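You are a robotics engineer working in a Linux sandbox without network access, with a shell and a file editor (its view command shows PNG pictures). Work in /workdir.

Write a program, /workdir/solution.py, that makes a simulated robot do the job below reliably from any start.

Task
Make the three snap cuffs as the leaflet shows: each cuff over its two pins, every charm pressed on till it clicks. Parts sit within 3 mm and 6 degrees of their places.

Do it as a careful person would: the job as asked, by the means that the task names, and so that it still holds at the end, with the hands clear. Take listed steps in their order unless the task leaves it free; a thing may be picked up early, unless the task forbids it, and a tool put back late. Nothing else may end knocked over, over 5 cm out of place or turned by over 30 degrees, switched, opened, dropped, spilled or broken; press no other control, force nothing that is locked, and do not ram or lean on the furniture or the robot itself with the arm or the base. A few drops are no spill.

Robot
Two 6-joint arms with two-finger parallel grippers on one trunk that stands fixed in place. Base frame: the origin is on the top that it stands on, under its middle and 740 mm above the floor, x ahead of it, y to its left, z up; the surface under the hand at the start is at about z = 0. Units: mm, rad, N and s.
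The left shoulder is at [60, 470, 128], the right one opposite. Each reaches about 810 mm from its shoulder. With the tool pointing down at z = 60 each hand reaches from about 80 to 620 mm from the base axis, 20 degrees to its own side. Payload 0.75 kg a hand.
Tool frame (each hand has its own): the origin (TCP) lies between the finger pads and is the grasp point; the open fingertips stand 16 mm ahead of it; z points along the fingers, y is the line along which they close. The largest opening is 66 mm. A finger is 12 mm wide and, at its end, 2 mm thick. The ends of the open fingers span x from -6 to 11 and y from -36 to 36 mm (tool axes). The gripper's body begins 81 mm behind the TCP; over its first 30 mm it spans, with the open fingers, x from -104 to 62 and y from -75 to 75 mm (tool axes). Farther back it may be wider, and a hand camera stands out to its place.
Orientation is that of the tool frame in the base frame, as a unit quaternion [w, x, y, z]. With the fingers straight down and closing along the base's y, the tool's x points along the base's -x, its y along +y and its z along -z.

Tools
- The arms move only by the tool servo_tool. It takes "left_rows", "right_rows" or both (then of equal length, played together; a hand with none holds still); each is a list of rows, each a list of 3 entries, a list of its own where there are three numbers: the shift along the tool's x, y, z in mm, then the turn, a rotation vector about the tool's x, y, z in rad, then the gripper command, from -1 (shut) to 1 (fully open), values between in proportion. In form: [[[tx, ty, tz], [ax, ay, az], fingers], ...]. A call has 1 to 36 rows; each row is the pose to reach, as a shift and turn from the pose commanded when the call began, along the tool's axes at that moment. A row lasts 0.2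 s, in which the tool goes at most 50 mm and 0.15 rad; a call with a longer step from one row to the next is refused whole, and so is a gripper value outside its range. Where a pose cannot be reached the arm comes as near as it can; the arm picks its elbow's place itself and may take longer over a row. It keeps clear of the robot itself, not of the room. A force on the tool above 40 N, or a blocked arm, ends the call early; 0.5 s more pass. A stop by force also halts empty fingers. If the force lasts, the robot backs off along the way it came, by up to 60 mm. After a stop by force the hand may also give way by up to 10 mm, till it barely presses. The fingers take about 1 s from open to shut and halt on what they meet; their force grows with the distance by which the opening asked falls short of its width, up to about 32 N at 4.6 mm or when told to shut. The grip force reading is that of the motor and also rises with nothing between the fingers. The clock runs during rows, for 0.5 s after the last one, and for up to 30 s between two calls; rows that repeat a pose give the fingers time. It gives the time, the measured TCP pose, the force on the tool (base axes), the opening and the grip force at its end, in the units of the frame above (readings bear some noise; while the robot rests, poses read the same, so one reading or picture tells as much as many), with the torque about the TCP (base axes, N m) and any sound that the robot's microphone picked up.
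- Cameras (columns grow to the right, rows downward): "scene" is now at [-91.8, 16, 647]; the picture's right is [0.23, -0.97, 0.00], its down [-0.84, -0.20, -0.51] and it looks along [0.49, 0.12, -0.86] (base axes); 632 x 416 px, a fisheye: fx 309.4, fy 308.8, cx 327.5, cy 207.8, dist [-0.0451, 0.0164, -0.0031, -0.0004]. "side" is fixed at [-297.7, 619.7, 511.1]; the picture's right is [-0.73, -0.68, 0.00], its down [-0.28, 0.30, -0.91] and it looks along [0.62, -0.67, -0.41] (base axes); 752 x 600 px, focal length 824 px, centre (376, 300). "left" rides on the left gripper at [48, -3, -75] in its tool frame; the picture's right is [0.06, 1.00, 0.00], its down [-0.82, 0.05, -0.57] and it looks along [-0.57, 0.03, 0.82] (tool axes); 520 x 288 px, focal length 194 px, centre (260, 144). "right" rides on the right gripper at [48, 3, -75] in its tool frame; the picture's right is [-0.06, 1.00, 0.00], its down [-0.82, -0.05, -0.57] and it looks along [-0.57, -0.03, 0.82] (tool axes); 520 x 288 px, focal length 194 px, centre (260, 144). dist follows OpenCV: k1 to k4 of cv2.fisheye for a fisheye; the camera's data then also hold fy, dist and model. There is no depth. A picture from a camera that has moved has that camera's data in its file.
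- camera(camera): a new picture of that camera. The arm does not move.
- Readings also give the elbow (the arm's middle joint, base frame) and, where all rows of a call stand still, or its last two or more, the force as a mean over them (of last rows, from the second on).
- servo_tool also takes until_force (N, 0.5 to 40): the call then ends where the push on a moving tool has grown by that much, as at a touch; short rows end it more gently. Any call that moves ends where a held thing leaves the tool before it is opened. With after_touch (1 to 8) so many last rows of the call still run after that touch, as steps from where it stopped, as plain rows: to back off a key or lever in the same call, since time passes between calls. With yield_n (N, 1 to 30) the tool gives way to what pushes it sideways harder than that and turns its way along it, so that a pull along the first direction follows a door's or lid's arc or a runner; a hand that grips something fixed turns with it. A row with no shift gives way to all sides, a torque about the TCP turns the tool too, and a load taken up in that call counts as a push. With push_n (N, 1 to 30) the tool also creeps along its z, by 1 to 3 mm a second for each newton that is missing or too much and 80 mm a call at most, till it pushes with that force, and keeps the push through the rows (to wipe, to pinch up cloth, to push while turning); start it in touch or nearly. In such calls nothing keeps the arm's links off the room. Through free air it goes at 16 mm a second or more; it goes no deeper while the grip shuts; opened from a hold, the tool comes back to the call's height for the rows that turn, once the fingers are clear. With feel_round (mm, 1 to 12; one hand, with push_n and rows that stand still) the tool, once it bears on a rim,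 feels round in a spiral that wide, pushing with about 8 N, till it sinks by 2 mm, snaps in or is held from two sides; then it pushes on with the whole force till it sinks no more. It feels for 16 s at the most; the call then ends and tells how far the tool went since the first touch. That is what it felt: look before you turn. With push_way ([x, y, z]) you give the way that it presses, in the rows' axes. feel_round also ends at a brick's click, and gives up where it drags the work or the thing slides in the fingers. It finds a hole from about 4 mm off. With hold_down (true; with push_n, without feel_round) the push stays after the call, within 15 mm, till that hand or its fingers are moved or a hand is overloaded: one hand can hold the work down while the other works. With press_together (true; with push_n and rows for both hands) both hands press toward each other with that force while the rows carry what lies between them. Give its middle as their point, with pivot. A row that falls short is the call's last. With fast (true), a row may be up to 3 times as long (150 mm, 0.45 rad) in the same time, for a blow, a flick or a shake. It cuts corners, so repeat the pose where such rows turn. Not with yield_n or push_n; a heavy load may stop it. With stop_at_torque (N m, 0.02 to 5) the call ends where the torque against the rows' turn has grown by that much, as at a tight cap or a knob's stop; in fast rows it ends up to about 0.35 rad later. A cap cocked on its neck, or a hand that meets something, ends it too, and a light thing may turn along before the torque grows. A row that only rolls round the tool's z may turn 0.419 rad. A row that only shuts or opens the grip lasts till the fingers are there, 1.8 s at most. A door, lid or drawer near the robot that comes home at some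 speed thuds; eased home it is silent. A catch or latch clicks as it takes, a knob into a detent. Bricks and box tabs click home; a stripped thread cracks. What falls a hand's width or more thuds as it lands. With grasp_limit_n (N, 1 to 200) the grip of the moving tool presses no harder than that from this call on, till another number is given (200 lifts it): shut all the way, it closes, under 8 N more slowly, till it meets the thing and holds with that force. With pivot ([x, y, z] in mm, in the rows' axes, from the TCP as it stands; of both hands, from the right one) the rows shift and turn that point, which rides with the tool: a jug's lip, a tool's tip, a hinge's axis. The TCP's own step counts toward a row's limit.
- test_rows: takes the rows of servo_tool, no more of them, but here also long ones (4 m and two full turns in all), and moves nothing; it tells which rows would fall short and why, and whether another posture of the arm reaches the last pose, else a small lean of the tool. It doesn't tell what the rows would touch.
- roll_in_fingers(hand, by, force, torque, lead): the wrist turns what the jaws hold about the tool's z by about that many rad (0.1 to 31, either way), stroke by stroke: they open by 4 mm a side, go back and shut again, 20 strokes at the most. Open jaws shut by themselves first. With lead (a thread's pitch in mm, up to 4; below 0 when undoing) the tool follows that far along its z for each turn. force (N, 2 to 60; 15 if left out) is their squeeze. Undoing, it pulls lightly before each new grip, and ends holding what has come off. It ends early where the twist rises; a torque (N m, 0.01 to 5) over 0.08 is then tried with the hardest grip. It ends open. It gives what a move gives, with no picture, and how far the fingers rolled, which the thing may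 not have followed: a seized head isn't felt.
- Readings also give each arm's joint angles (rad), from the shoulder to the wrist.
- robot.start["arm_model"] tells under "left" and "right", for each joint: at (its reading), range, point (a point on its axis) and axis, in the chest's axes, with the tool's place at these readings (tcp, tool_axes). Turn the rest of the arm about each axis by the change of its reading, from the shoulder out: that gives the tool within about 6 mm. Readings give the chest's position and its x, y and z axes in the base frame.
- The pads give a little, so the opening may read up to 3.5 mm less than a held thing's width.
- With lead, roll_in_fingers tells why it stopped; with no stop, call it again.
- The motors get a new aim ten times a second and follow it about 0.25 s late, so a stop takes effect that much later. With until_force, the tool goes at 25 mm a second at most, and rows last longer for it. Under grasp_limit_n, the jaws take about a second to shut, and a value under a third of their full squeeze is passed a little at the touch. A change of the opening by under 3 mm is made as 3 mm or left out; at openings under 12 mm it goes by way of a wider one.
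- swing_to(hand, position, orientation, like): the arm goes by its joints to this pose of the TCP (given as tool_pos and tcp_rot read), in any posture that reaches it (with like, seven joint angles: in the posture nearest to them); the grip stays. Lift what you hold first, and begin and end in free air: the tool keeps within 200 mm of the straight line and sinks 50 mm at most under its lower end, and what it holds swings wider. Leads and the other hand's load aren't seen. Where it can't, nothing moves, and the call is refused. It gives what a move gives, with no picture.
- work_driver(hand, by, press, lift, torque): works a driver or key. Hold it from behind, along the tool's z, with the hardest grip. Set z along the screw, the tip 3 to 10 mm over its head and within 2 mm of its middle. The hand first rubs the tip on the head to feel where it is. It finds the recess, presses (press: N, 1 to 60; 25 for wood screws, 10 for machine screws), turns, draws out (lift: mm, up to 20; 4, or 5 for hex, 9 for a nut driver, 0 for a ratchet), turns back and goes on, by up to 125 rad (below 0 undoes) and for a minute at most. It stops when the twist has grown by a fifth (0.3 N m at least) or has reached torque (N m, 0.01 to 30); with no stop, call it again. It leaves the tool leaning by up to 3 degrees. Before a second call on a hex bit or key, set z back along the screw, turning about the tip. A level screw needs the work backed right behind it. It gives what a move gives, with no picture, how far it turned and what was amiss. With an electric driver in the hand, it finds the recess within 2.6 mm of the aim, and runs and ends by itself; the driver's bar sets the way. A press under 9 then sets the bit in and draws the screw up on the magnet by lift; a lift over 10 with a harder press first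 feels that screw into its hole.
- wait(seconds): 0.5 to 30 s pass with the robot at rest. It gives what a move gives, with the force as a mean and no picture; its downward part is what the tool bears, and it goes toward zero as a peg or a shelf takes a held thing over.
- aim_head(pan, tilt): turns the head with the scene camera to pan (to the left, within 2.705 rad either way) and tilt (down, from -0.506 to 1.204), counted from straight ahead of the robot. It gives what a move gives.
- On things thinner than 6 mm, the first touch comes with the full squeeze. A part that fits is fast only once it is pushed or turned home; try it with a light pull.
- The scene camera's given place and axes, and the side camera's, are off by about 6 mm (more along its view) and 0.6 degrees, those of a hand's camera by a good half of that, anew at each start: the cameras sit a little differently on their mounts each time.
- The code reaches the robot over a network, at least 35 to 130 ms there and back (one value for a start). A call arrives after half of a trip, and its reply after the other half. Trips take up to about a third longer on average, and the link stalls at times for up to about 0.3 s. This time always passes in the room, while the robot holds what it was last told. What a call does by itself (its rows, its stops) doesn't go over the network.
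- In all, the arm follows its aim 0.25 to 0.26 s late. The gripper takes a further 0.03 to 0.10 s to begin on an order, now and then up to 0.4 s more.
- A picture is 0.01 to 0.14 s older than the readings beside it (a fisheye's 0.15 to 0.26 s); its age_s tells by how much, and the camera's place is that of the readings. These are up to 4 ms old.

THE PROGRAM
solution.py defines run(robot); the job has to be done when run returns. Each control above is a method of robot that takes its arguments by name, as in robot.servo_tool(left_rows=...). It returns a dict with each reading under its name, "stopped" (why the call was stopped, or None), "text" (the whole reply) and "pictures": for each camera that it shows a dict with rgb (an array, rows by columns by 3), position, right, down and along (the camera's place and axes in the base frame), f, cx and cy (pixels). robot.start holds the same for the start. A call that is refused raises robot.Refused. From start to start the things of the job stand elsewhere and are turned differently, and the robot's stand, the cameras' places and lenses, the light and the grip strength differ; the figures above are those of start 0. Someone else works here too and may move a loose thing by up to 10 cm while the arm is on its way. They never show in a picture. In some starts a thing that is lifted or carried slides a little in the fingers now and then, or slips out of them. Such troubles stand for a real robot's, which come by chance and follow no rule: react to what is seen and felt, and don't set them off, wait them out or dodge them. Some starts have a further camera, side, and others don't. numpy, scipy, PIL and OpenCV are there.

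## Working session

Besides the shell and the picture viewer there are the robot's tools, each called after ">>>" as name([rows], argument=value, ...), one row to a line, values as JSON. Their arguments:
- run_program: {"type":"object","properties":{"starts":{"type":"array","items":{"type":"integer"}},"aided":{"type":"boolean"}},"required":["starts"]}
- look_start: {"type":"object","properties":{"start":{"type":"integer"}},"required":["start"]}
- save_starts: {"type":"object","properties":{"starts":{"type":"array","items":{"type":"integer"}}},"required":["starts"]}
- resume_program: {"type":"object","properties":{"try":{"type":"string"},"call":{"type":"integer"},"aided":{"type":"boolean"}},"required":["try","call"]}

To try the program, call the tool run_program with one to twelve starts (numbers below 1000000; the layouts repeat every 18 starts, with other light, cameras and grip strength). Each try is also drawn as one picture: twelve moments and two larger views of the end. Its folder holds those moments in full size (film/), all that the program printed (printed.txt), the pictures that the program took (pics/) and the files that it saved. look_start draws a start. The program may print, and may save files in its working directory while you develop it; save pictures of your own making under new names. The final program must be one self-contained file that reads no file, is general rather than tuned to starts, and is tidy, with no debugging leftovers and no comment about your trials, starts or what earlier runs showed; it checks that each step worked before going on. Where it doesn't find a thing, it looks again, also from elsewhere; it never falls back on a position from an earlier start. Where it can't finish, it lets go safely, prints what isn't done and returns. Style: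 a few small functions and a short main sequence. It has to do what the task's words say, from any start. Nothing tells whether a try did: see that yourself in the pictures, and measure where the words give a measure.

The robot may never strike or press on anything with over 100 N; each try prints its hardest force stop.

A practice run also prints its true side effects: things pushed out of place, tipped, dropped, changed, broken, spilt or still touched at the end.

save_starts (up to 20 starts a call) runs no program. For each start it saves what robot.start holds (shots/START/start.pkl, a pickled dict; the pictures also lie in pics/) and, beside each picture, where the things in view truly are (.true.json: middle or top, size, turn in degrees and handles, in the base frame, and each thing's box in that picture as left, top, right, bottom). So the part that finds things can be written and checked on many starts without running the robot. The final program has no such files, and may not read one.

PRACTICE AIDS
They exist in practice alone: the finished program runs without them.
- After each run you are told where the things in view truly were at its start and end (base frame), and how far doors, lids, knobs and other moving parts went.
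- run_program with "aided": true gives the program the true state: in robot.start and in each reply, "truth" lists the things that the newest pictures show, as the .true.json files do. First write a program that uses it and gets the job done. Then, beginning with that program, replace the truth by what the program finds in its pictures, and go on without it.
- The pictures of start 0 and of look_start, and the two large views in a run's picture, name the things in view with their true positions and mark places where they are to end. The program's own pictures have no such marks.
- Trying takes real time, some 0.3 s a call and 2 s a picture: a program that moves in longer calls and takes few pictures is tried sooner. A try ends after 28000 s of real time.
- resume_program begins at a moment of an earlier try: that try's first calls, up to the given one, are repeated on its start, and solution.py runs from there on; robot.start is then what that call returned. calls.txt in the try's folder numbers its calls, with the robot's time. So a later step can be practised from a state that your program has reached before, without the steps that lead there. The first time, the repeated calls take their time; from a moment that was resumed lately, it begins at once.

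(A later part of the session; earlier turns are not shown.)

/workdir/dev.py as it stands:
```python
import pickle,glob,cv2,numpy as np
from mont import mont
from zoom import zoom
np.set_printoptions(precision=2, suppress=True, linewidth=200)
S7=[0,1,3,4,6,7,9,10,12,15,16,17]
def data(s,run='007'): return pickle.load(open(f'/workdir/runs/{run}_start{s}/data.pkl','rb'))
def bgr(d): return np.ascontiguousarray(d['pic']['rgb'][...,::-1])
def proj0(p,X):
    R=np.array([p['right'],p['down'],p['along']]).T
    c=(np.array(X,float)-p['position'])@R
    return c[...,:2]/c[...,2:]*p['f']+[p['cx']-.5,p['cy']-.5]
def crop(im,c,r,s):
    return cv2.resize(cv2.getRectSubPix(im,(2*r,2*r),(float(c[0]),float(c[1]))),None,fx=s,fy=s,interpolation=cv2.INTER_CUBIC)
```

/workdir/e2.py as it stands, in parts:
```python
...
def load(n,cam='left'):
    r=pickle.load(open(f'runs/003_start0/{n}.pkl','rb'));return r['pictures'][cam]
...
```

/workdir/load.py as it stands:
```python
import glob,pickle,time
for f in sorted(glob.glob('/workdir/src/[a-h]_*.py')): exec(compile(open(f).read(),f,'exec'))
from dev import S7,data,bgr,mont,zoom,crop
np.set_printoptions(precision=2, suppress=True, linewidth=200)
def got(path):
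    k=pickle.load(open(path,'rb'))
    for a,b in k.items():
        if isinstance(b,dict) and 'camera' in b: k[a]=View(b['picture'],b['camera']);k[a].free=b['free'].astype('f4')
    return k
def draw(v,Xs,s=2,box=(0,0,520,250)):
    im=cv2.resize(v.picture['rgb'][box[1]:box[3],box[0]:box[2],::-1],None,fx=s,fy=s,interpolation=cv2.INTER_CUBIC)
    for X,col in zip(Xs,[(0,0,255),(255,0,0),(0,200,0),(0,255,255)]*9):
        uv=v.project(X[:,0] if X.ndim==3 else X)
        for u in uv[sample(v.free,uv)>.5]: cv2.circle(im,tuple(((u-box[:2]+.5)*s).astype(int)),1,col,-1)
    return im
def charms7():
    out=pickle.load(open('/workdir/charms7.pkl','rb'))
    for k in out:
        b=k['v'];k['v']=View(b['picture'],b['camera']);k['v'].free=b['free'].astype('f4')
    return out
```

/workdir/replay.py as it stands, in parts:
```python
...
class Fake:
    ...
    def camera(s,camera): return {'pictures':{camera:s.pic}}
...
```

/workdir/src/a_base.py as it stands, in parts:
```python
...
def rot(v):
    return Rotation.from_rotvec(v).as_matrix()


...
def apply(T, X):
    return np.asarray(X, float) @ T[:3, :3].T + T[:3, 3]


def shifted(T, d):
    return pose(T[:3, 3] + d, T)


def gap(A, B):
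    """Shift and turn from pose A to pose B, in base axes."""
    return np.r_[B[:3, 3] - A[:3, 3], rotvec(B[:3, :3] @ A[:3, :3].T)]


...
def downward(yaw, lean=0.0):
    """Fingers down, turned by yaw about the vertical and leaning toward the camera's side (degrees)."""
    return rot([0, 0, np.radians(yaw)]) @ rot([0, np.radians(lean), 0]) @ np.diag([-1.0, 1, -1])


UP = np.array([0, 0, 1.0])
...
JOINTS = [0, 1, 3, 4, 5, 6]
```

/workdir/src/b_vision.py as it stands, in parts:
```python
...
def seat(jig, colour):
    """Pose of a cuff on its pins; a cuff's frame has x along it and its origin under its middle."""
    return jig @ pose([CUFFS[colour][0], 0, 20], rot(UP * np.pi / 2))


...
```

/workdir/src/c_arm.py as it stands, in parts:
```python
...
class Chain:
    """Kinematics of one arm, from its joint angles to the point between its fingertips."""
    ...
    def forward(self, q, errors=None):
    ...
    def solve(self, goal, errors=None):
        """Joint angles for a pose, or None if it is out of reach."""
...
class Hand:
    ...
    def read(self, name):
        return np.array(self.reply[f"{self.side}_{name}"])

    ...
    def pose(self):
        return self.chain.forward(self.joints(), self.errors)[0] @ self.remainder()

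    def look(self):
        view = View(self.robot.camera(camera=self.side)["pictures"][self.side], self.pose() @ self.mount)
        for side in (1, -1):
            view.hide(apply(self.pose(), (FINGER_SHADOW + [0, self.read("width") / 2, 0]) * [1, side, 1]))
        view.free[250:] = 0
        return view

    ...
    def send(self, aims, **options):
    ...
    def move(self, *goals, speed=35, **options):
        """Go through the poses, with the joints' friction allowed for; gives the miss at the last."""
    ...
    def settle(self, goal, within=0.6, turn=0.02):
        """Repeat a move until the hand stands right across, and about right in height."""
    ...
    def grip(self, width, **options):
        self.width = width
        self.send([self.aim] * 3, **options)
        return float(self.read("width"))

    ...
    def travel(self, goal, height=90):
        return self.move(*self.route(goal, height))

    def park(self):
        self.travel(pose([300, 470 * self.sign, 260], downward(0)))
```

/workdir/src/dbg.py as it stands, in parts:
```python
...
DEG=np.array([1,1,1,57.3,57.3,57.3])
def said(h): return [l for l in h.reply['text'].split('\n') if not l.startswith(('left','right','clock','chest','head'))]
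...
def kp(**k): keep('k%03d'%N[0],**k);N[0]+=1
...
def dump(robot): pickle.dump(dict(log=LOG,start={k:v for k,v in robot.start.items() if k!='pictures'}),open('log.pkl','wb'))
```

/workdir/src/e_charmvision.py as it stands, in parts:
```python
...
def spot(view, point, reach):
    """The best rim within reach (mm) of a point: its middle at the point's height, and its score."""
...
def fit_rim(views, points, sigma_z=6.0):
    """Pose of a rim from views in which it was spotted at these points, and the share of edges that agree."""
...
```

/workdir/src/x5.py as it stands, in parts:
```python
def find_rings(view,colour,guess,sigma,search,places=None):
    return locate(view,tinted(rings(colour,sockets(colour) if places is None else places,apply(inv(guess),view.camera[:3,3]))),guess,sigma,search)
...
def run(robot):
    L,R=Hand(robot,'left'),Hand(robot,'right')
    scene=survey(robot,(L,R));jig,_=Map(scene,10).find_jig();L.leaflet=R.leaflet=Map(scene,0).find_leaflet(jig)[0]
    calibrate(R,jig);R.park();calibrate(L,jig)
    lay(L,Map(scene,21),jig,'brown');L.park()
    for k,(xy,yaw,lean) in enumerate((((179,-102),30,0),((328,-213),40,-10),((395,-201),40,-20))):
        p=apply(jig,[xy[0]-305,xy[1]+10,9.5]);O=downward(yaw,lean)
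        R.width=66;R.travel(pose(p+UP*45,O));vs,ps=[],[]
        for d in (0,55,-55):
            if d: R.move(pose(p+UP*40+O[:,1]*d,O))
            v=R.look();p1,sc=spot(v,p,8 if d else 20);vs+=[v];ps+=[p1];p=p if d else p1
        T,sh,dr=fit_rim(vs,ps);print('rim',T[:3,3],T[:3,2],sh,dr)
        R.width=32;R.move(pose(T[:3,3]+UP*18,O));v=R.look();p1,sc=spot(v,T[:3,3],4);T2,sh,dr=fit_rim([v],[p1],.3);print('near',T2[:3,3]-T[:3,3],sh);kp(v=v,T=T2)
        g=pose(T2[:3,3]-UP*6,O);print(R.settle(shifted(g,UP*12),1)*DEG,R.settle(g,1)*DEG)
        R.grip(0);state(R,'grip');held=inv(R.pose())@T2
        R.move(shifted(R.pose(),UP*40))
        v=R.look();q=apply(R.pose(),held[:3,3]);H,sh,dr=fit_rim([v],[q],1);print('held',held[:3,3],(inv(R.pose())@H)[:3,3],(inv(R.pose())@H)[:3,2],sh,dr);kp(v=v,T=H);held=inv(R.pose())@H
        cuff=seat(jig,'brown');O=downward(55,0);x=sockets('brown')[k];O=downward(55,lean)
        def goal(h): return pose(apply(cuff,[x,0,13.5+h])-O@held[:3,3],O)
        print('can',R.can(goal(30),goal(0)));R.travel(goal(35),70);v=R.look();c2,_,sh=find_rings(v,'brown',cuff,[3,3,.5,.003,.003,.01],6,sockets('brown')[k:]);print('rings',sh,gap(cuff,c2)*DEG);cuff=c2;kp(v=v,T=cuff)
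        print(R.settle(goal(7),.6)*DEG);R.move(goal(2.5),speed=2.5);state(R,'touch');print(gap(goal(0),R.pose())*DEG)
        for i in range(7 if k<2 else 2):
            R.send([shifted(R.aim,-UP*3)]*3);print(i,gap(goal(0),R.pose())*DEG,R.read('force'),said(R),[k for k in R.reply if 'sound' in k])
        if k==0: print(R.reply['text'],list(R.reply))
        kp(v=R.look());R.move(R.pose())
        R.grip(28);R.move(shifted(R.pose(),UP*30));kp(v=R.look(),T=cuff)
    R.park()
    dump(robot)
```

```bash
cd /workdir; head -42 runs/015_start4/printed.txt; cat > t.py <<'E'
from load import *
D=pickle.load(open('runs/015_start4/log.pkl','rb'))
import collections
c=collections.Counter()
for e in D['log']:
    for l in e['r']['text'].split('\n'): c[l.split(':')[0][:70]]+=1
print(c)
ch=Chain(D['start'],'right');A=[];B=[]
for e in D['log']:
    if e['side']!='right': continue
    r=e['r'];q=np.array(r['right_joint angles'])[JOINTS];qa=ch.solve(e['aim']@inv(e['rem']))
    if qa is None: continue
    T,J=ch.forward(q);F=np.array(r['right_force']);M=np.array(r['right_ft_torque'])*1000+np.cross(-T[:3,:3]@[3,0,16],F)
    A.append(q-qa);B.append(J.T@np.r_[F,M]/1000)
A=np.array(A);B=np.array(B)
for j in range(6):
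    k=np.polyfit(A[:,j],B[:,j],1);print(j,k,np.std(np.polyval(k,A[:,j])-B[:,j]),np.std(B[:,j]))
print(np.c_[A*1000,B][-45:])
E
python t.py
```

```text
brown [ 0.35  0.37  2.1  -0.14  0.    0.06]
rim [182.13 -99.16   7.98] [-0.19  0.01  0.98] 0.7407407407407407 -0.18776406606490484
near [ 1.8   0.3  -0.02] 0.9166666666666666
[ 0.82  0.19  0.73  0.15 -0.21 -0.08] [ 0.36 -0.64 -0.58  0.04 -0.22 -0.04]
grip [183.63 -98.35   2.53] w 17.3 F [1.1 4.3 0.8] None []
held [ 0.02 -0.58 -5.43] [-0.09 -1.03 -5.57] [-0.17 -0.13 -0.98] 0.4444444444444444 0.11811646351907115
can True
rings 0.5914972273567468 [ 1.51  0.58  0.15  0.   -0.   -0.35]
[ 0.2  -0.42 -1.01 -0.01  0.   -0.14]
touch [354.64 -40.43  30.58] w 17.3 F [ 2.2  3.  -0.1] None []
[ 0.24  0.47  2.49 -0.2  -0.11  0.02]
0 [ 0.48  1.    2.3  -0.04 -0.16 -0.04] [ 6.8 10.7  1.6] [] []
1 [ 0.7   1.42  0.89  0.27 -0.25 -0.04] [ 6.8 10.7  2.3] [] []
2 [ 1.19  1.86  0.19  0.43 -0.55 -0.05] [4.2 6.4 3.2] [] []
3 [ 1.3   2.06 -0.3   0.44 -0.54 -0.06] [6.6 6.8 7.5] [] []
4 [ 1.55  2.05 -0.31  0.39 -0.7  -0.06] [ 6.2  7.3 11.9] [] []
5 [ 1.89  2.26 -0.41  0.54 -0.75 -0.16] [ 6.   7.1 14.8] [] []
6 [ 1.9   2.34 -0.22  0.76 -0.89 -0.06] [ 3.4  4.2 16.7] [] []
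clock: 232.0
left_tool_pos: [298.2, 466.3, 271.7]
left_tcp_rot: [0.007, -0.02, 1.0, 0.002]
left_force: [0.3, -0.9, 0.0]
left_mean force: [0.53, 0.05, 0.17]
left_ft_torque: [-0.01, -0.04, 0.04]
left_width: 35.9
left_grip_force: 0.1
left_joint angles: [0.019, -0.396, 0.0, 1.82, -0.003, 1.705, 0.058]
left_elbow: [-1.1, 470.8, 427.9]
right_tool_pos: [356.5, -40.6, 40.3]
right_tcp_rot: [0.006, -0.502, 0.865, -0.012]
right_force: [3.4, 4.2, 16.7]
right_mean force: [4.22, 4.88, 17.03]
right_ft_torque: [-0.57, 0.32, -0.05]
right_width: 17.3
right_grip_force: 26.9
right_joint angles: [0.977, 0.677, 0.0, 1.18, -0.028, 1.286, -0.068]
right_elbow: [191.1, -276.0, 325.0]
right joints allow a turn about the tool's z of: [3.142, -2.967]
chest position: [-0.0, -0.1, 127.9]
chest axes: [[1.0, 0.0, 0.0002], [0.0, 1.0, 0.0], [-0.0002, 0.0, 1.0]]
head pan, tilt: [0.0, 1.049] ['stopped', 'text', 'clock', 'left_tool_pos', 'left_tcp_rot', 'left_force', 'left_mean force', 'left_ft_torque', 'left_width', 'left_grip_force', 'left_joint angles', 'left_elbow', 'right_tool_pos', 'right_tcp_rot', 'right_force', 'right_mean force', 'right_ft_torque', 'right_width', 'right_grip_force', 'right_joint angles', 'right_elbow', "right joints allow a turn about the tool's z of", 'chest position', 'chest axes', 'head pan, tilt', 'pictures']
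rim [ 331.15 -210.25   10.13] [-0.07 -0.01  1.  ] 0.9444444444444444 -0.005764558489716331
Counter({'clock': 140, 'left_tool_pos': 140, 'left_tcp_rot': 140, 'left_force': 140, 'left_ft_torque': 140, 'left_width': 140, 'left_grip_force': 140, 'left_joint angles': 140, 'left_elbow': 140, 'right_tool_pos': 140, 'right_tcp_rot': 140, 'right_force': 140, 'right_ft_torque': 140, 'right_width': 140, 'right_grip_force': 140, 'right_joint angles': 140, 'right_elbow': 140, 'chest position': 140, 'chest axes': 140, 'head pan, tilt': 140, "right joints allow a turn about the tool's z of": 96, 'left_mean force': 45, 'right_mean force': 45, "left joints allow a turn about the tool's z of": 44, 'left hand out of reach, approached as far as the arm can': 2, 'right hand out of reach, approached as far as the arm can': 1})
0 [ 5.48 -0.07] 0.34321246955717044 0.34365311663251624
1 [46.79 -1.49] 2.255209148027276 2.3179372077477858
2 [164.64   1.96] 2.0381155139036684 2.5664795160948355
3 [16.72  0.02] 0.11735162537064454 0.12760580540738525
4 [-46.74   0.3 ] 1.0463599071633733 1.0992701541887882
5 [-0.36  0.  ] 0.028717040769187258 0.02874980929361702
[[  5.1   27.05  -9.99  -2.97   4.88   4.06  -0.2    0.52   0.31  -0.12   0.06  -0.04]
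 [  5.09  26.69  -9.44  -2.99   4.69   4.07  -0.24  -0.42  -1.76  -0.1   -0.74  -0.03]
 [  5.74  25.07  -4.84  -1.58   4.59   3.51   0.09   1.62   2.3    0.07   0.65   0.01]
 [  0.26  39.81 -14.47  -1.92  15.33   0.98   0.06   3.17   4.58   0.14   2.23  -0.01]
 [  1.88  39.99 -19.97   0.61  13.92   2.37   0.41   1.07   1.1    0.19   0.36   0.03]
 [  2.89  42.72 -20.82  -0.26  13.36  -1.37   0.51   0.07  -1.79   0.06  -1.34  -0.04]
 [  2.55  43.1  -23.84  -0.96  13.1   -1.23  -0.11   0.6   -0.38  -0.02  -0.69   0.03]
 [  2.09  42.01 -22.58  -0.29  12.84   1.45   0.18  -0.04  -0.98   0.09  -0.89   0.02]
 [  2.66  42.08 -21.37  -2.92   9.26   4.04  -0.21  -0.38  -2.09  -0.03  -1.55   0.02]
 [  1.6   41.24 -20.72  -1.22  18.92  -2.89   0.     0.83   0.25   0.07   0.07   0.04]
 [  1.41  39.63 -22.64  -1.19  15.21   3.75  -0.17   0.97   1.52   0.04   0.75   0.06]
 [  2.18  39.99 -23.32  -2.45  17.11  -0.85  -0.52   0.66   0.89  -0.1    0.41   0.01]
 [  2.79  37.7  -16.83   0.51   9.2    2.1    0.01   1.3    1.31   0.05   0.41   0.  ]
 [  2.73  34.78 -22.49   0.66  17.78   1.73  -0.05  -0.65  -1.12  -0.01  -0.4   -0.01]
 [  2.58  30.56 -23.39   0.5   13.82   0.62  -0.3   -2.3   -3.65  -0.1   -1.74  -0.  ]
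 [  2.03  26.33 -25.14   0.75  15.39  -1.88  -0.15  -2.8   -3.19  -0.03  -1.18   0.04]
 [  1.62  23.98 -27.5   -2.22  19.28  -1.17  -0.12  -6.49  -6.37  -0.1   -2.17   0.03]
 [  0.85  18.82 -28.17  -1.    22.38  -2.61  -0.18  -7.39  -6.21  -0.13  -1.64  -0.01]
 [  1.31  13.35 -28.12  -3.39  24.24   0.51  -0.58  -8.46  -6.27  -0.26  -1.24   0.02]
 [  0.52   8.8  -26.14  -2.43  19.65  -0.63  -0.9   -6.48  -4.43  -0.41  -0.62  -0.05]
 [  3.39  40.67 -21.57  -1.62  15.22   1.79   0.16   0.31   0.01   0.09  -0.32   0.03]
 [  3.39  40.41 -21.83  -1.61  15.73   1.77   0.63   0.52   0.13   0.27  -0.2    0.04]
 [  4.01  38.07 -18.52   2.22  13.62  -0.77   0.62  -0.47  -1.7    0.12  -0.98  -0.01]
 [  6.05  24.51  -5.61  -5.2    2.86   3.69   0.09   0.36   0.51  -0.01   0.24  -0.01]
 [  4.22  28.01 -10.66  -1.54   8.83  -1.54   0.2    0.75   1.23   0.06   0.38  -0.  ]
 [  5.28  26.72  -3.44   1.92   8.63   0.29   0.08   1.51   2.08  -0.11   0.86  -0.06]
 [  5.9   27.66  -9.93  -1.1    7.02   5.     0.29  -0.53  -2.27  -0.04  -1.17  -0.08]
 [  7.95  28.13 -11.89  -4.78  11.2    7.74  -0.12   0.92   1.52  -0.09   0.51  -0.02]
 [  6.28  25.28  -4.29   0.33   3.48  -0.14   0.53   1.21   1.52   0.05   0.33  -0.04]
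 [  4.52  25.24  -8.48  -7.24  10.97  12.2   -0.19   0.33  -0.22  -0.01   0.05   0.02]
 [  5.7   24.84  -8.23  -1.17   9.75   1.39  -0.04   1.41   2.13  -0.07   0.64  -0.04]
 [  5.75  25.27  -8.1   -6.03   7.8    5.22  -0.3   -0.46  -1.39  -0.02  -0.43   0.04]
 [  5.42  26.44  -8.11  -2.36   5.6    7.2    0.36   0.38   0.41   0.02  -0.05  -0.05]
 [  1.17  41.2  -16.02  -2.17  14.7    1.15  -0.11   3.02   3.88   0.05   1.73  -0.01]
 [  2.4   41.9  -22.38   1.99  14.7   -3.86   0.11   0.37   0.24   0.11  -0.13   0.05]
 [  2.11  36.53 -15.07  -3.35   6.63   0.25  -0.51   0.18  -0.77  -0.07  -0.7    0.06]
 [  3.25  37.31 -17.11  -5.25  11.57   3.8   -0.1    1.76   2.     0.06   0.75   0.  ]
 [  4.16  38.2  -17.58  -1.86  10.56   1.94   0.35   1.48   1.09   0.02   0.14  -0.05]
 [  2.03  39.61 -16.95  -1.71   8.9   -1.08  -0.21   0.64  -0.6   -0.    -0.84   0.01]
 [  1.93  35.7  -20.61  -1.29  16.45  -1.78  -0.03  -0.22  -0.5    0.01  -0.2   -0.01]
 [  1.87  31.58 -23.52  -1.26  18.76  -3.1   -0.13  -0.89  -1.56   0.    -0.66   0.03]
 [  2.85  38.72 -16.88  -1.37  12.92   0.02  -0.33   1.93   1.95  -0.     0.6    0.01]
 [  2.51  39.17 -18.19   0.62  12.61   0.39   0.32  -0.56  -2.08  -0.01  -1.15  -0.03]
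 [  2.36  36.66 -13.7    1.85  10.63  -1.78   0.42   1.17   1.09   0.11   0.56   0.01]
 [ 15.96  11.7    6.43   1.27  -1.25  11.21  -0.02   0.5    2.06   0.1    0.63  -0.03]]
```

```bash
cd /workdir; python - <<'E'
import pickle
D=pickle.load(open('runs/015_start4/log.pkl','rb'))
for e in D['log']:
    r=e['r']
    if 215<r['clock']<240: print(r['clock'],r['right_tool_pos'],r['right_force'])
E
awk '$2>215 && $2<240' runs/015_start4/calls.txt
cat > solution.py <<'E'
import numpy as np
def show(r,t):
    print(t,r['right_tool_pos'],r['right_force'],r['right_width'],r['stopped'],[l for l in r['text'].split('\n') if not l.startswith(('left_','right_','clock','chest','head p','right joints'))],[(x['centre'],{k:v for k,v in x.items() if k not in('name','centre','size','box')}) for x in r.get('truth',[]) if 'yellow snap' in x['name'] or 'brown leather' in x['name']])
def run(robot):
    g=-1
    show(robot.camera(camera='right'),'cam')
    for f in (10,15,20,25,30):
        show(robot.servo_tool(right_rows=[[[0,0,0],[0,0,0],g]]*15,push_n=f),f)
        show(robot.camera(camera='right'),'cam')
    for i in range(5):
        show(robot.servo_tool(right_rows=[[[0,0,-8],[0,0,0],g]]*3),'up')
    show(robot.camera(camera='right'),'cam')
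E
```

```text
215.8 [354.3, -42.5, 47.4] [-1.9, -2.4, -1.7]
217.4 [354.6, -42.2, 47.6] [-1.6, -3.3, -1.8]
219.0 [354.4, -42.4, 47.9] [-1.2, -1.7, -1.2]
220.6 [354.7, -42.3, 48.5] [-3.0, -4.3, -2.2]
223.6 [355.1, -42.2, 43.0] [2.2, 3.0, -0.1]
224.8 [355.3, -41.7, 42.8] [6.8, 10.7, 1.6]
226.0 [355.5, -41.4, 41.4] [6.8, 10.7, 2.3]
227.2 [355.9, -41.0, 40.7] [4.2, 6.4, 3.2]
228.4 [356.0, -40.8, 40.2] [6.6, 6.8, 7.5]
229.6 [356.2, -40.8, 40.2] [6.2, 7.3, 11.9]
230.8 [356.5, -40.6, 40.1] [6.0, 7.1, 14.8]
232.0 [356.5, -40.6, 40.3] [3.4, 4.2, 16.7]
233.7 [356.4, -40.6, 40.6] [-2.1, -5.2, -2.4]
235.3 [356.3, -40.1, 40.9] [-2.3, -3.6, -1.0]
237.1 [356.5, -38.7, 71.7] [-1.8, -3.2, -2.2]
109 215.8 s servo_tool
110 217.4 s servo_tool
111 219.0 s servo_tool
112 220.6 s servo_tool
113 223.6 s servo_tool
114 224.8 s servo_tool
115 226.0 s servo_tool
116 227.2 s servo_tool
117 228.4 s servo_tool
118 229.6 s servo_tool
119 230.8 s servo_tool
120 232.0 s servo_tool
121 232.1 s camera
122 233.7 s servo_tool
123 235.3 s servo_tool
124 237.1 s servo_tool
125 237.2 s camera
```

>>> resume_program(try="015_start4", call=116, aided=true)

```text
start 4: the program crashed; ended at 227 s after 1 calls; force stops 0; side effects: cuff brown is still touched; charm brown is still touched; picture: runs/016_start4/film.png
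truly, at the start (base frame, mm): brown leather cuff middle [324.0, 172.0, 20.0], turned -16.0 degrees; black leather cuff middle [347.0, 252.0, 20.0], turned -16.0 degrees; beige leather cuff middle [336.0, 212.0, 20.0], turned -16.0 degrees; teal snap charm middle [407.0, -18.0, 7.0], turned -116.0 degrees; yellow snap charm middle [179.0, -102.0, 7.0], turned -38.0 degrees; teal snap charm middle [328.0, -213.0, 7.0], turned -71.0 degrees; white snap charm middle [68.0, -265.0, 7.0], turned -63.0 degrees; white snap charm middle [395.0, -201.0, 7.0], turned 42.0 degrees; red snap charm middle [195.0, 14.0, 7.0], turned -177.0 degrees; purple snap charm middle [384.0, -366.0, 7.0], turned -64.0 degrees; green snap charm middle [265.0, -146.0, 15.0], turned 96.0 degrees; purple snap charm middle [211.0, -15.0, 7.0], turned 48.0 degrees; cuff rest middle [336.0, 212.0, 8.0], turned -106.0 degrees; charm board middle [206.0, -221.0, 7.0], turned -78.0 degrees; orange letter bead middle [329.0, 388.0, 15.0], turned -90.0 degrees; yellow letter bead middle [367.0, 388.0, 15.0], turned -90.0 degrees
truly, at the end (base frame, mm): brown leather cuff middle [351.0, -9.0, 24.0], turned -90.0 degrees; black leather cuff middle [347.0, 252.0, 20.0], turned -16.0 degrees; beige leather cuff middle [336.0, 212.0, 20.0], turned -16.0 degrees; teal snap charm middle [407.0, -18.0, 7.0], turned -116.0 degrees; yellow snap charm middle [351.0, -43.0, 31.0], turned -14.0 degrees; teal snap charm middle [328.0, -213.0, 7.0], turned -71.0 degrees; white snap charm middle [68.0, -265.0, 7.0], turned -63.0 degrees; white snap charm middle [395.0, -201.0, 7.0], turned 42.0 degrees; red snap charm middle [195.0, 14.0, 7.0], turned -177.0 degrees; green snap charm middle [265.0, -146.0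, 15.0], turned 96.0 degrees; purple snap charm middle [211.0, -15.0, 7.0], turned 48.0 degrees; charm board middle [206.0, -221.0, 7.0], turned -78.0 degrees; cuff rest middle [336.0, 212.0, 8.0], turned -106.0 degrees; cuff leaflet middle [610.0, -87.0, 133.0], turned -96.0 degrees; teal round bead middle [291.0, 464.0, 15.0], turned 90.0 degrees; white round bead middle [329.0, 464.0, 15.0], turned 90.0 degrees
Traceback (most recent call last):
  File "solution.py", line 6, in run
    show(robot.camera(camera='right'),'cam')
    ~~~~^^^^^^^^^^^^^^^^^^^^^^^^^^^^^^^^^^^^
  File "solution.py", line 3, in show
    print(t,r['right_tool_pos'],r['right_force'],r['right_width'],r['stopped'],[l for l in r['text'].split('\n') if not l.startswith(('left_','right_','clock','chest','head p','right joints'))],[(x['centre'],{k:v for k,v in x.items() if k not in('name','centre','size','box')}) for x in r.get('truth',[]) if 'yellow snap' in x['name'] or 'brown leather' in x['name']])
            ~^^^^^^^^^^^^^^^^^^
KeyError: 'right_tool_pos'
```

```bash
cd /workdir; sed -i "s/r\['right_tool_pos'\],r\['right_force'\],r\['right_width'\],r\['stopped'\]/r.get('right_tool_pos'),r.get('right_force'),r.get('right_width'),r['stopped']/; s/'right joints'/'right joints','right:'/" solution.py
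```

```text
(no output)
```

>>> resume_program(try="015_start4", call=116, aided=true)

```text
start 4: the program ran to its end; ended at 252 s after 17 calls; force stops 0; side effects: cuff brown is still touched; charm brown is still touched; picture: runs/017_start4/film.png
truly, at the start (base frame, mm): brown leather cuff middle [324.0, 172.0, 20.0], turned -16.0 degrees; black leather cuff middle [347.0, 252.0, 20.0], turned -16.0 degrees; beige leather cuff middle [336.0, 212.0, 20.0], turned -16.0 degrees; teal snap charm middle [407.0, -18.0, 7.0], turned -116.0 degrees; yellow snap charm middle [179.0, -102.0, 7.0], turned -38.0 degrees; teal snap charm middle [328.0, -213.0, 7.0], turned -71.0 degrees; white snap charm middle [68.0, -265.0, 7.0], turned -63.0 degrees; white snap charm middle [395.0, -201.0, 7.0], turned 42.0 degrees; red snap charm middle [195.0, 14.0, 7.0], turned -177.0 degrees; purple snap charm middle [384.0, -366.0, 7.0], turned -64.0 degrees; green snap charm middle [265.0, -146.0, 15.0], turned 96.0 degrees; purple snap charm middle [211.0, -15.0, 7.0], turned 48.0 degrees; cuff rest middle [336.0, 212.0, 8.0], turned -106.0 degrees; charm board middle [206.0, -221.0, 7.0], turned -78.0 degrees; orange letter bead middle [329.0, 388.0, 15.0], turned -90.0 degrees; yellow letter bead middle [367.0, 388.0, 15.0], turned -90.0 degrees
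truly, at the end (base frame, mm): brown leather cuff middle [350.0, -11.0, 25.0], turned -90.0 degrees; black leather cuff middle [347.0, 252.0, 20.0], turned -16.0 degrees; beige leather cuff middle [336.0, 212.0, 20.0], turned -16.0 degrees; teal snap charm middle [407.0, -18.0, 7.0], turned -116.0 degrees; yellow snap charm middle [349.0, -46.0, 34.0], turned -19.0 degrees; teal snap charm middle [328.0, -213.0, 7.0], turned -71.0 degrees; red snap charm middle [436.0, -374.0, 7.0], turned 178.0 degrees; white snap charm middle [68.0, -265.0, 7.0], turned -63.0 degrees; white snap charm middle [395.0, -201.0, 7.0], turned 42.0 degrees; red snap charm middle [195.0, 14.0, 7.0], turned -177.0 degrees; green snap charm middle [265.0, -146.0, 15.0], turned 96.0 degrees; purple snap charm middle [211.0, -15.0, 7.0], turned 48.0 degrees; charm board middle [206.0, -221.0, 7.0], turned -78.0 degrees; cuff leaflet middle [610.0, -87.0, 133.0], turned -96.0 degrees; cuff rest middle [336.0, 212.0, 8.0], turned -106.0 degrees; teal round bead middle [291.0, 464.0, 15.0], turned 90.0 degrees
 [24.0, 37.0]})]
20 [357.9, -38.9, 37.1] [0.9, 0.4, 21.6] 17.3 None [] [([352.0, -9.0, 24.0], {'yaw': -90.0, 'tilt': 0, 'foot_top_z': [20.0, 27.0]}), ([352.0, -42.0, 31.0], {'yaw': -19.0, 'tilt': 1, 'foot_top_z': [24.0, 37.0]})]
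cam None None None None ['taken'] [([352.0, -9.0, 24.0], {'yaw': -90.0, 'tilt': 0, 'foot_top_z': [20.0, 27.0]}), ([352.0, -42.0, 31.0], {'yaw': -19.0, 'tilt': 1, 'foot_top_z': [24.0, 37.0]})]
25 [358.0, -38.9, 37.1] [-0.2, -1.7, 29.6] 17.3 None [] [([352.0, -9.0, 23.0], {'yaw': -90.0, 'tilt': 0, 'foot_top_z': [20.0, 27.0]}), ([352.0, -42.0, 31.0], {'yaw': -19.0, 'tilt': 1, 'foot_top_z': [24.0, 37.0]})]
cam None None None None ['taken'] [([352.0, -9.0, 23.0], {'yaw': -90.0, 'tilt': 0, 'foot_top_z': [20.0, 27.0]}), ([352.0, -42.0, 31.0], {'yaw': -19.0, 'tilt': 1, 'foot_top_z': [24.0, 37.0]})]
30 [358.1, -38.7, 37.1] [-2.4, -3.0, 34.1] 17.3 None [] [([352.0, -9.0, 23.0], {'yaw': -90.0, 'tilt': 0, 'foot_top_z': [20.0, 27.0]}), ([352.0, -42.0, 31.0], {'yaw': -19.0, 'tilt': 1, 'foot_top_z': [24.0, 37.0]})]
cam None None None None ['taken'] [([352.0, -9.0, 23.0], {'yaw': -90.0, 'tilt': 0, 'foot_top_z': [20.0, 27.0]}), ([352.0, -42.0, 31.0], {'yaw': -19.0, 'tilt': 1, 'foot_top_z': [24.0, 37.0]})]
up [358.0, -38.7, 37.1] [-6.7, -10.4, 21.2] 17.3 None [] [([352.0, -9.0, 24.0], {'yaw': -90.0, 'tilt': 0, 'foot_top_z': [20.0, 27.0]}), ([352.0, -42.0, 31.0], {'yaw': -19.0, 'tilt': 1, 'foot_top_z': [24.0, 37.0]})]
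up [357.9, -38.8, 37.2] [-8.3, -14.2, 9.9] 17.3 None [] [([352.0, -9.0, 24.0], {'yaw': -90.0, 'tilt': 0, 'foot_top_z': [20.0, 27.0]}), ([352.0, -42.0, 31.0], {'yaw': -19.0, 'tilt': 2, 'foot_top_z': [24.0, 38.0]})]
up [357.0, -40.3, 37.1] [-8.1, -13.8, 3.6] 17.3 None [] [([351.0, -11.0, 24.0], {'yaw': -90.0, 'tilt': 0, 'foot_top_z': [20.0, 27.0]}), ([351.0, -44.0, 31.0], {'yaw': -19.0, 'tilt': 2, 'foot_top_z': [24.0, 38.0]})]
up [356.1, -40.6, 38.5] [-6.0, -9.5, -1.4] 17.3 None [] [([350.0, -11.0, 24.0], {'yaw': -90.0, 'tilt': 1, 'foot_top_z': [20.0, 28.0]}), ([350.0, -44.0, 32.0], {'yaw': -19.0, 'tilt': 3, 'foot_top_z': [25.0, 39.0]})]
up [355.2, -41.9, 40.6] [-4.5, -7.9, -2.9] 17.3 None [] [([350.0, -11.0, 25.0], {'yaw': -90.0, 'tilt': 4, 'foot_top_z': [20.0, 30.0]}), ([349.0, -46.0, 34.0], {'yaw': -19.0, 'tilt': 4, 'foot_top_z': [27.0, 42.0]})]
cam None None None None ['taken'] [([350.0, -11.0, 25.0], {'yaw': -90.0, 'tilt': 4, 'foot_top_z': [20.0, 30.0]}), ([349.0, -46.0, 34.0], {'yaw': -19.0, 'tilt': 4, 'foot_top_z': [27.0, 42.0]})]
```

```bash
cd /workdir; head -6 runs/017_start4/printed.txt
```

```text
cam None None None None ['taken'] [([351.0, -9.0, 24.0], {'yaw': -90.0, 'tilt': 0, 'foot_top_z': [20.0, 27.0]}), ([351.0, -43.0, 31.0], {'yaw': -14.0, 'tilt': 1, 'foot_top_z': [24.0, 38.0]})]
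10 [356.4, -40.7, 40.2] [3.3, 3.9, 13.3] 17.3 None [] [([352.0, -9.0, 24.0], {'yaw': -90.0, 'tilt': 0, 'foot_top_z': [20.0, 27.0]}), ([352.0, -42.0, 31.0], {'yaw': -14.0, 'tilt': 0, 'foot_top_z': [24.0, 37.0]})]
cam None None None None ['taken'] [([352.0, -9.0, 24.0], {'yaw': -90.0, 'tilt': 0, 'foot_top_z': [20.0, 27.0]}), ([352.0, -42.0, 31.0], {'yaw': -14.0, 'tilt': 0, 'foot_top_z': [24.0, 37.0]})]
15 [357.0, -40.5, 40.2] [0.8, 1.0, 17.8] 17.3 None [] [([352.0, -9.0, 24.0], {'yaw': -90.0, 'tilt': 0, 'foot_top_z': [20.0, 27.0]}), ([352.0, -42.0, 31.0], {'yaw': -17.0, 'tilt': 0, 'foot_top_z': [24.0, 37.0]})]
cam None None None None ['taken'] [([352.0, -9.0, 24.0], {'yaw': -90.0, 'tilt': 0, 'foot_top_z': [20.0, 27.0]}), ([352.0, -42.0, 31.0], {'yaw': -17.0, 'tilt': 0, 'foot_top_z': [24.0, 37.0]})]
20 [357.9, -38.9, 37.1] [0.9, 0.4, 21.6] 17.3 None [] [([352.0, -9.0, 24.0], {'yaw': -90.0, 'tilt': 0, 'foot_top_z': [20.0, 27.0]}), ([352.0, -42.0, 31.0], {'yaw': -19.0, 'tilt': 1, 'foot_top_z': [24.0, 37.0]})]
```

```bash
cd /workdir; cat > solution.py <<'E'
import numpy as np
def tr(r): return [(x['centre'][2],x['tilt'],x['foot_top_z']) for x in r.get('truth',[]) if 'yellow snap' in x['name'] or 'brown leather' in x['name']]
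def odd(r): return [l for l in r['text'].split('\n') if not l.startswith(('left_','right_','clock','chest','head p','right joints'))]
def run(robot):
    g=-1
    for f in (1,3,5,7,9,11,13,15,18):
        r=robot.servo_tool(right_rows=[[[0,0,0],[0,0,0],g]]*30,push_n=f);print(f,r['right_tool_pos'],r['right_force'],odd(r),tr(r),end=' ')
        n=0
        while tr(r)[1][0]<33 and n<30:
            r=robot.servo_tool(right_rows=[[[0,0,-2],[0,0,0],g]]*3);n+=1
            if odd(r): print(odd(r))
        print('up',n,tr(r))
        if tr(r)[0][1]>0: break
E
```

```text
(no output)
```

>>> resume_program(try="015_start4", call=113, aided=true)

```text
start 4: the program ran to its end; ended at 372 s after 83 calls; force stops 0; side effects: cuff brown is still touched; charm brown is still touched; picture: runs/018_start4/film.png
truly, at the start (base frame, mm): brown leather cuff middle [324.0, 172.0, 20.0], turned -16.0 degrees; black leather cuff middle [347.0, 252.0, 20.0], turned -16.0 degrees; beige leather cuff middle [336.0, 212.0, 20.0], turned -16.0 degrees; teal snap charm middle [407.0, -18.0, 7.0], turned -116.0 degrees; yellow snap charm middle [179.0, -102.0, 7.0], turned -38.0 degrees; teal snap charm middle [328.0, -213.0, 7.0], turned -71.0 degrees; white snap charm middle [68.0, -265.0, 7.0], turned -63.0 degrees; white snap charm middle [395.0, -201.0, 7.0], turned 42.0 degrees; red snap charm middle [195.0, 14.0, 7.0], turned -177.0 degrees; purple snap charm middle [384.0, -366.0, 7.0], turned -64.0 degrees; green snap charm middle [265.0, -146.0, 15.0], turned 96.0 degrees; purple snap charm middle [211.0, -15.0, 7.0], turned 48.0 degrees; cuff rest middle [336.0, 212.0, 8.0], turned -106.0 degrees; charm board middle [206.0, -221.0, 7.0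], turned -78.0 degrees; orange letter bead middle [329.0, 388.0, 15.0], turned -90.0 degrees; yellow letter bead middle [367.0, 388.0, 15.0], turned -90.0 degrees
truly, at the end (base frame, mm): brown leather cuff middle [350.0, -11.0, 24.0], turned -90.0 degrees; black leather cuff middle [347.0, 252.0, 20.0], turned -16.0 degrees; beige leather cuff middle [336.0, 212.0, 20.0], turned -16.0 degrees; teal snap charm middle [407.0, -18.0, 7.0], turned -116.0 degrees; yellow snap charm middle [350.0, -45.0, 33.0], turned -20.0 degrees; teal snap charm middle [328.0, -213.0, 7.0], turned -71.0 degrees; white snap charm middle [68.0, -265.0, 7.0], turned -63.0 degrees; white snap charm middle [395.0, -201.0, 7.0], turned 42.0 degrees; red snap charm middle [195.0, 14.0, 7.0], turned -177.0 degrees; green snap charm middle [265.0, -146.0, 15.0], turned 96.0 degrees; purple snap charm middle [211.0, -15.0, 7.0], turned 48.0 degrees; charm board middle [206.0, -221.0, 7.0], turned -78.0 degrees; cuff rest middle [336.0, 212.0, 8.0], turned -106.0 degrees; cuff leaflet middle [610.0, -87.0, 133.0], turned -96.0 degrees; teal round bead middle [291.0, 464.0, 15.0], turned 90.0 degrees; white round bead middle [329.0, 464.0, 15.0], turned 90.0 degrees
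1 [356.0, -40.8, 40.4] [6.0, 9.2, 5.5] [] [(24.0, 0, [20.0, 27.0]), (31.0, 1, [24.0, 38.0])] up 6 [(24.0, 0, [20.0, 27.0]), (33.0, 0, [26.0, 40.0])]
3 [356.2, -40.9, 40.3] [4.8, 7.4, 8.4] [] [(24.0, 0, [20.0, 27.0]), (31.0, 1, [24.0, 38.0])] up 7 [(24.0, 0, [20.0, 27.0]), (33.0, 0, [26.0, 40.0])]
5 [356.3, -40.6, 40.4] [2.7, 3.1, 8.6] [] [(24.0, 0, [20.0, 27.0]), (31.0, 1, [24.0, 38.0])] up 8 [(24.0, 0, [20.0, 27.0]), (33.0, 1, [27.0, 40.0])]
7 [356.5, -40.1, 40.3] [0.7, -1.9, 11.2] [] [(24.0, 0, [20.0, 27.0]), (32.0, 1, [25.0, 39.0])] up 7 [(24.0, 0, [20.0, 27.0]), (33.0, 2, [26.0, 40.0])]
9 [356.6, -39.8, 40.4] [1.8, 3.2, 13.0] [] [(24.0, 0, [20.0, 27.0]), (32.0, 1, [25.0, 39.0])] up 7 [(24.0, 0, [20.0, 27.0]), (33.0, 2, [26.0, 40.0])]
11 [357.0, -39.5, 40.5] [-0.5, -1.5, 14.0] [] [(24.0, 0, [20.0, 27.0]), (32.0, 3, [25.0, 39.0])] up 8 [(24.0, 0, [20.0, 27.0]), (33.0, 4, [25.0, 40.0])]
13 [357.2, -39.7, 40.4] [-1.2, -1.2, 16.9] [] [(24.0, 0, [20.0, 27.0]), (32.0, 3, [25.0, 39.0])] up 9 [(24.0, 0, [20.0, 27.0]), (33.0, 4, [25.0, 40.0])]
15 [357.3, -39.1, 40.2] [3.1, 4.0, 20.8] [] [(24.0, 0, [20.0, 27.0]), (32.0, 5, [24.0, 40.0])] up 9 [(24.0, 0, [20.0, 27.0]), (33.0, 7, [25.0, 41.0])]
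18 [358.1, -38.9, 36.9] [-1.7, -2.7, 22.7] [] [(24.0, 0, [20.0, 27.0]), (31.0, 6, [23.0, 39.0])] up 13 [(24.0, 0, [20.0, 27.0]), (33.0, 8, [25.0, 41.0])]
```

```bash
cd /workdir; python - <<'E'
s=open('/workdir/src/x5.py').read()
s=s[:s.index("    for k,(xy,yaw,lean)")]
s+='''    def tr(): return [(x['centre'],x['tilt']) for x in R.robot.camera(camera='right').get('truth',[]) if 'yellow snap' in x['name'] or 'brown leather' in x['name']]
    def press(F):
        for i in range(12):
            f=R.read('force')[2]
            if f>F: break
            R.send([shifted(R.aim,-UP*np.clip((F-f)/1.3,1.5,10)*t) for t in (.5,1,1,1)])
        return f
    p=apply(jig,[179-305,-102+10,9.5]);O=downward(30,-10)
    R.width=66;R.travel(pose(p+UP*45,O));vs,ps=[],[]
    for d in (0,55,-55):
        if d: R.move(pose(p+UP*40+O[:,1]*d,O))
        v=R.look();p1,sc=spot(v,p,8 if d else 20);vs+=[v];ps+=[p1];p=p if d else p1
    T,sh,dr=fit_rim(vs,ps);print('rim',T[:3,3],T[:3,2],sh,dr);T[2,3]=9.5
    R.width=32;R.move(pose(T[:3,3]+UP*18,O));v=R.look();p1,sc=spot(v,T[:3,3],4);T2,sh,dr=fit_rim([v],[p1],.3)
    g=pose(T2[:3,3]-UP*6,O);R.settle(shifted(g,UP*12),1);R.settle(g,1)
    R.grip(0);held=inv(R.pose())@T2;held[1,3]=0;print(held[:3,3])
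    R.move(shifted(R.pose(),UP*40))
    cuff=seat(jig,'brown');O=downward(55,-10);x=0
    def goal(h,d=(0,0)): return pose(apply(cuff,[x+d[0],d[1],13.5+h])-O@held[:3,3],O)
    R.travel(shifted(goal(30),-15*rot(np.radians(55)*UP)[:,0]*-1),70);v=R.look();c2,_,sh=find_rings(v,'brown',cuff,[3,3,.5,.003,.003,.01],6);print('rings',sh,gap(cuff,c2)*DEG);cuff=c2;kp(v=v,T=cuff)
    def rel(): return apply(inv(cuff),apply(R.pose(),held[:3,3]))-[x,0,13.5]
    for d in ((0,0),(1,0),(-1,0),(0,1),(0,-1),(2,0),(-2,0),(0,2),(0,-2),(3,0),(-3,0),(0,3),(0,-3)):
        R.settle(goal(6,d),.5);a=rel();R.move(goal(-3,d),speed=2);b=rel();press(6);print(d,a,b,rel(),tr());R.move(shifted(R.pose(),UP*8))
    R.settle(goal(6),.5);R.move(goal(-3),speed=2);print(rel());R.move(R.pose());R.grip(27);R.move(goal(25));kp(v=R.look(),T=cuff)
    for F in (8,12,16,20,25,30):
        R.grip(0);top=pose(apply(cuff,[x,0,17]),O);R.settle(shifted(top,UP*5),.7);R.move(top,speed=2);f=press(F);print(F,f,gap(top,R.pose())*DEG,said(R),tr(),end=' ')
        R.move(R.pose());R.move(shifted(top,UP*12));R.grip(27);R.settle(goal(8),1);R.settle(goal(0),1);R.grip(0);P=R.pose();R.move(shifted(P,UP*4));t=tr();print('pull',gap(P,R.pose())[2],t);kp(v=R.look(),T=cuff)
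        R.move(shifted(P,-UP*2),speed=2);R.move(R.pose());R.grip(27);R.move(goal(25))
        if t[0][0][2]>24 : break
    R.settle(goal(8),1);R.settle(goal(0),1);R.grip(0);P=R.pose()
    for a in (.05,.1,.15,.2,0,-.1,-.2):
        R.move(pose(P[:3,3],rot(a*UP)@P[:3,:3]));print(a,gap(P,R.pose())[5],R.read('ft_torque'),[(x['yaw']) for x in R.reply.get('truth',[]) if 'yellow snap' in x['name']])
    R.grip(27);R.move(goal(25));R.park();dump(robot)
'''
open('/workdir/src/x6.py','w').write(s)
E
./mk src/x6.py
```

```text
(no output)
```

>>> run_program(starts=[4], aided=true)

```text
start 4: the program ran to its end; ended at 450 s after 248 calls; force stops 0; side effects: none; picture: runs/019_start4/film.png
truly, at the start (base frame, mm): brown leather cuff middle [324.0, 172.0, 20.0], turned -16.0 degrees; black leather cuff middle [347.0, 252.0, 20.0], turned -16.0 degrees; beige leather cuff middle [336.0, 212.0, 20.0], turned -16.0 degrees; teal snap charm middle [407.0, -18.0, 7.0], turned -116.0 degrees; yellow snap charm middle [179.0, -102.0, 7.0], turned -38.0 degrees; teal snap charm middle [328.0, -213.0, 7.0], turned -71.0 degrees; white snap charm middle [68.0, -265.0, 7.0], turned -63.0 degrees; white snap charm middle [395.0, -201.0, 7.0], turned 42.0 degrees; red snap charm middle [195.0, 14.0, 7.0], turned -177.0 degrees; purple snap charm middle [384.0, -366.0, 7.0], turned -64.0 degrees; green snap charm middle [265.0, -146.0, 15.0], turned 96.0 degrees; purple snap charm middle [211.0, -15.0, 7.0], turned 48.0 degrees; cuff rest middle [336.0, 212.0, 8.0], turned -106.0 degrees; charm board middle [206.0, -221.0, 7.0], turned -78.0 degrees; orange letter bead middle [329.0, 388.0, 15.0], turned -90.0 degrees; yellow letter bead middle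 [367.0, 388.0, 15.0], turned -90.0 degrees
truly, at the end (base frame, mm): brown leather cuff middle [351.0, -10.0, 24.0], turned -90.0 degrees; black leather cuff middle [347.0, 252.0, 20.0], turned -16.0 degrees; beige leather cuff middle [336.0, 212.0, 20.0], turned -16.0 degrees; teal snap charm middle [407.0, -18.0, 7.0], turned -116.0 degrees; yellow snap charm middle [351.0, -10.0, 32.0], turned -30.0 degrees; teal snap charm middle [328.0, -213.0, 7.0], turned -71.0 degrees; white snap charm middle [68.0, -265.0, 7.0], turned -63.0 degrees; white snap charm middle [395.0, -201.0, 7.0], turned 42.0 degrees; red snap charm middle [195.0, 14.0, 7.0], turned -177.0 degrees; purple snap charm middle [384.0, -366.0, 7.0], turned -64.0 degrees; green snap charm middle [265.0, -146.0, 15.0], turned 96.0 degrees; purple snap charm middle [211.0, -15.0, 7.0], turned 48.0 degrees; teal round bead middle [291.0, 464.0, 15.0], turned 90.0 degrees; white round bead middle [329.0, 464.0, 15.0], turned 90.0 degrees; blue letter bead middle [291.0, 426.0, 15.0], turned -90.0 degrees; red letter bead middle [291.0, 502.0, 15.0], turned -90.0 degrees
brown [ 1.27 -1.25  8.47 -0.4  -0.33 -0.07]
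rim [182.22 -97.64   8.1 ] [-0.15 -0.05  0.99] 0.9074074074074074 -0.23617354669968085
[-0.11  0.   -6.25]
rings 0.6067657832363714 [-0.    0.67  0.9   0.01 -0.02  0.18]
(0, 0) [-0.11  0.34  6.2 ] [ 0.57 -0.03  1.91] [ 1.36 -0.95  1.73] [([351.0, -9.0, 24.0], 0), ([351.0, -8.0, 32.0], 0)]
(1, 0) [0.85 0.24 6.09] [ 1.25 -0.37  1.72] [ 1.42 -0.76  1.72] [([351.0, -9.0, 24.0], 0), ([351.0, -8.0, 32.0], 0)]
(-1, 0) [-0.94  0.12  6.78] [ 0.76 -0.89  1.31] [ 0.61 -0.94  1.4 ] [([351.0, -10.0, 24.0], 0), ([351.0, -9.0, 32.0], 0)]
(0, 1) [0.1  1.46 5.89] [0.75 0.27 1.2 ] [ 1.76 -0.41  1.32] [([350.0, -9.0, 24.0], 0), ([351.0, -9.0, 32.0], 0)]
(0, -1) [ 0.14 -1.13  6.19] [ 0.59 -0.38  1.4 ] [ 1.95 -1.43  0.83] [([351.0, -9.0, 24.0], 0), ([352.0, -8.0, 32.0], 0)]
(2, 0) [1.92 0.2  6.08] [ 1.7 -0.7  1.2] [ 1.89 -0.92  1.1 ] [([351.0, -9.0, 24.0], 0), ([351.0, -8.0, 32.0], 0)]
(-2, 0) [-2.69 -0.31  4.04] [ 0.06 -0.03  1.12] [ 0.36 -0.67  1.11] [([351.0, -10.0, 24.0], 0), ([351.0, -10.0, 32.0], 0)]
(0, 2) [0.43 2.17 4.86] [0.82 0.07 1.  ] [ 1.29 -0.11  1.21] [([350.0, -9.0, 24.0], 0), ([350.0, -9.0, 32.0], 0)]
(0, -2) [ 0.26 -1.99  6.71] [ 1.53 -2.99  2.73] [ 2.56 -3.72  2.75] [([351.0, -9.0, 23.0], 0), ([354.0, -8.0, 33.0], 0)]
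(3, 0) [ 3.02 -0.15  6.8 ] [ 5.12 -0.63  2.55] [ 5.69 -1.3   2.66] [([351.0, -10.0, 23.0], 0), ([352.0, -4.0, 33.0], 0)]
(-3, 0) [-3.2  -0.2   4.87] [-1.05 -0.49  1.19] [-0.24 -1.01  1.  ] [([351.0, -11.0, 24.0], 0), ([351.0, -10.0, 32.0], 0)]
(0, 3) [0.26 2.76 5.57] [1.46 2.35 2.69] [2.64 1.13 2.81] [([351.0, -9.0, 23.0], 0), ([349.0, -8.0, 33.0], 0)]
(0, -3) [ 0.37 -3.13  5.33] [ 0.93 -4.09  2.73] [ 2.93 -5.    2.78] [([351.0, -10.0, 23.0], 0), ([356.0, -7.0, 33.0], 0)]
[ 0.82 -0.26  0.89]
8 11.7 [ 1.46  2.85  2.17  0.95 -0.62  0.18] [] [([351.0, -9.0, 24.0], 0), ([351.0, -9.0, 32.0], 0)] pull 4.804241653436549 [([351.0, -9.0, 28.0], 0), ([351.0, -9.0, 37.0], 0)]
0.05 0.0467223347143608 [ 0.02 -0.01  0.01] [-15.0]
0.1 0.10384578286325517 [ 0.17 -0.07 -0.01] [-12.0]
0.15 0.1471733355558367 [-0.21  0.2   0.02] [-10.0]
0.2 0.20297431531673965 [-0.09  0.11 -0.02] [-6.0]
0 0.0030829239345639883 [ 0.11  0.02 -0.01] [-18.0]
-0.1 -0.10299509949665123 [-0.01  0.06  0.01] [-24.0]
-0.2 -0.20526189832210942 [ 0.31 -0.13  0.02] [-30.0]
```

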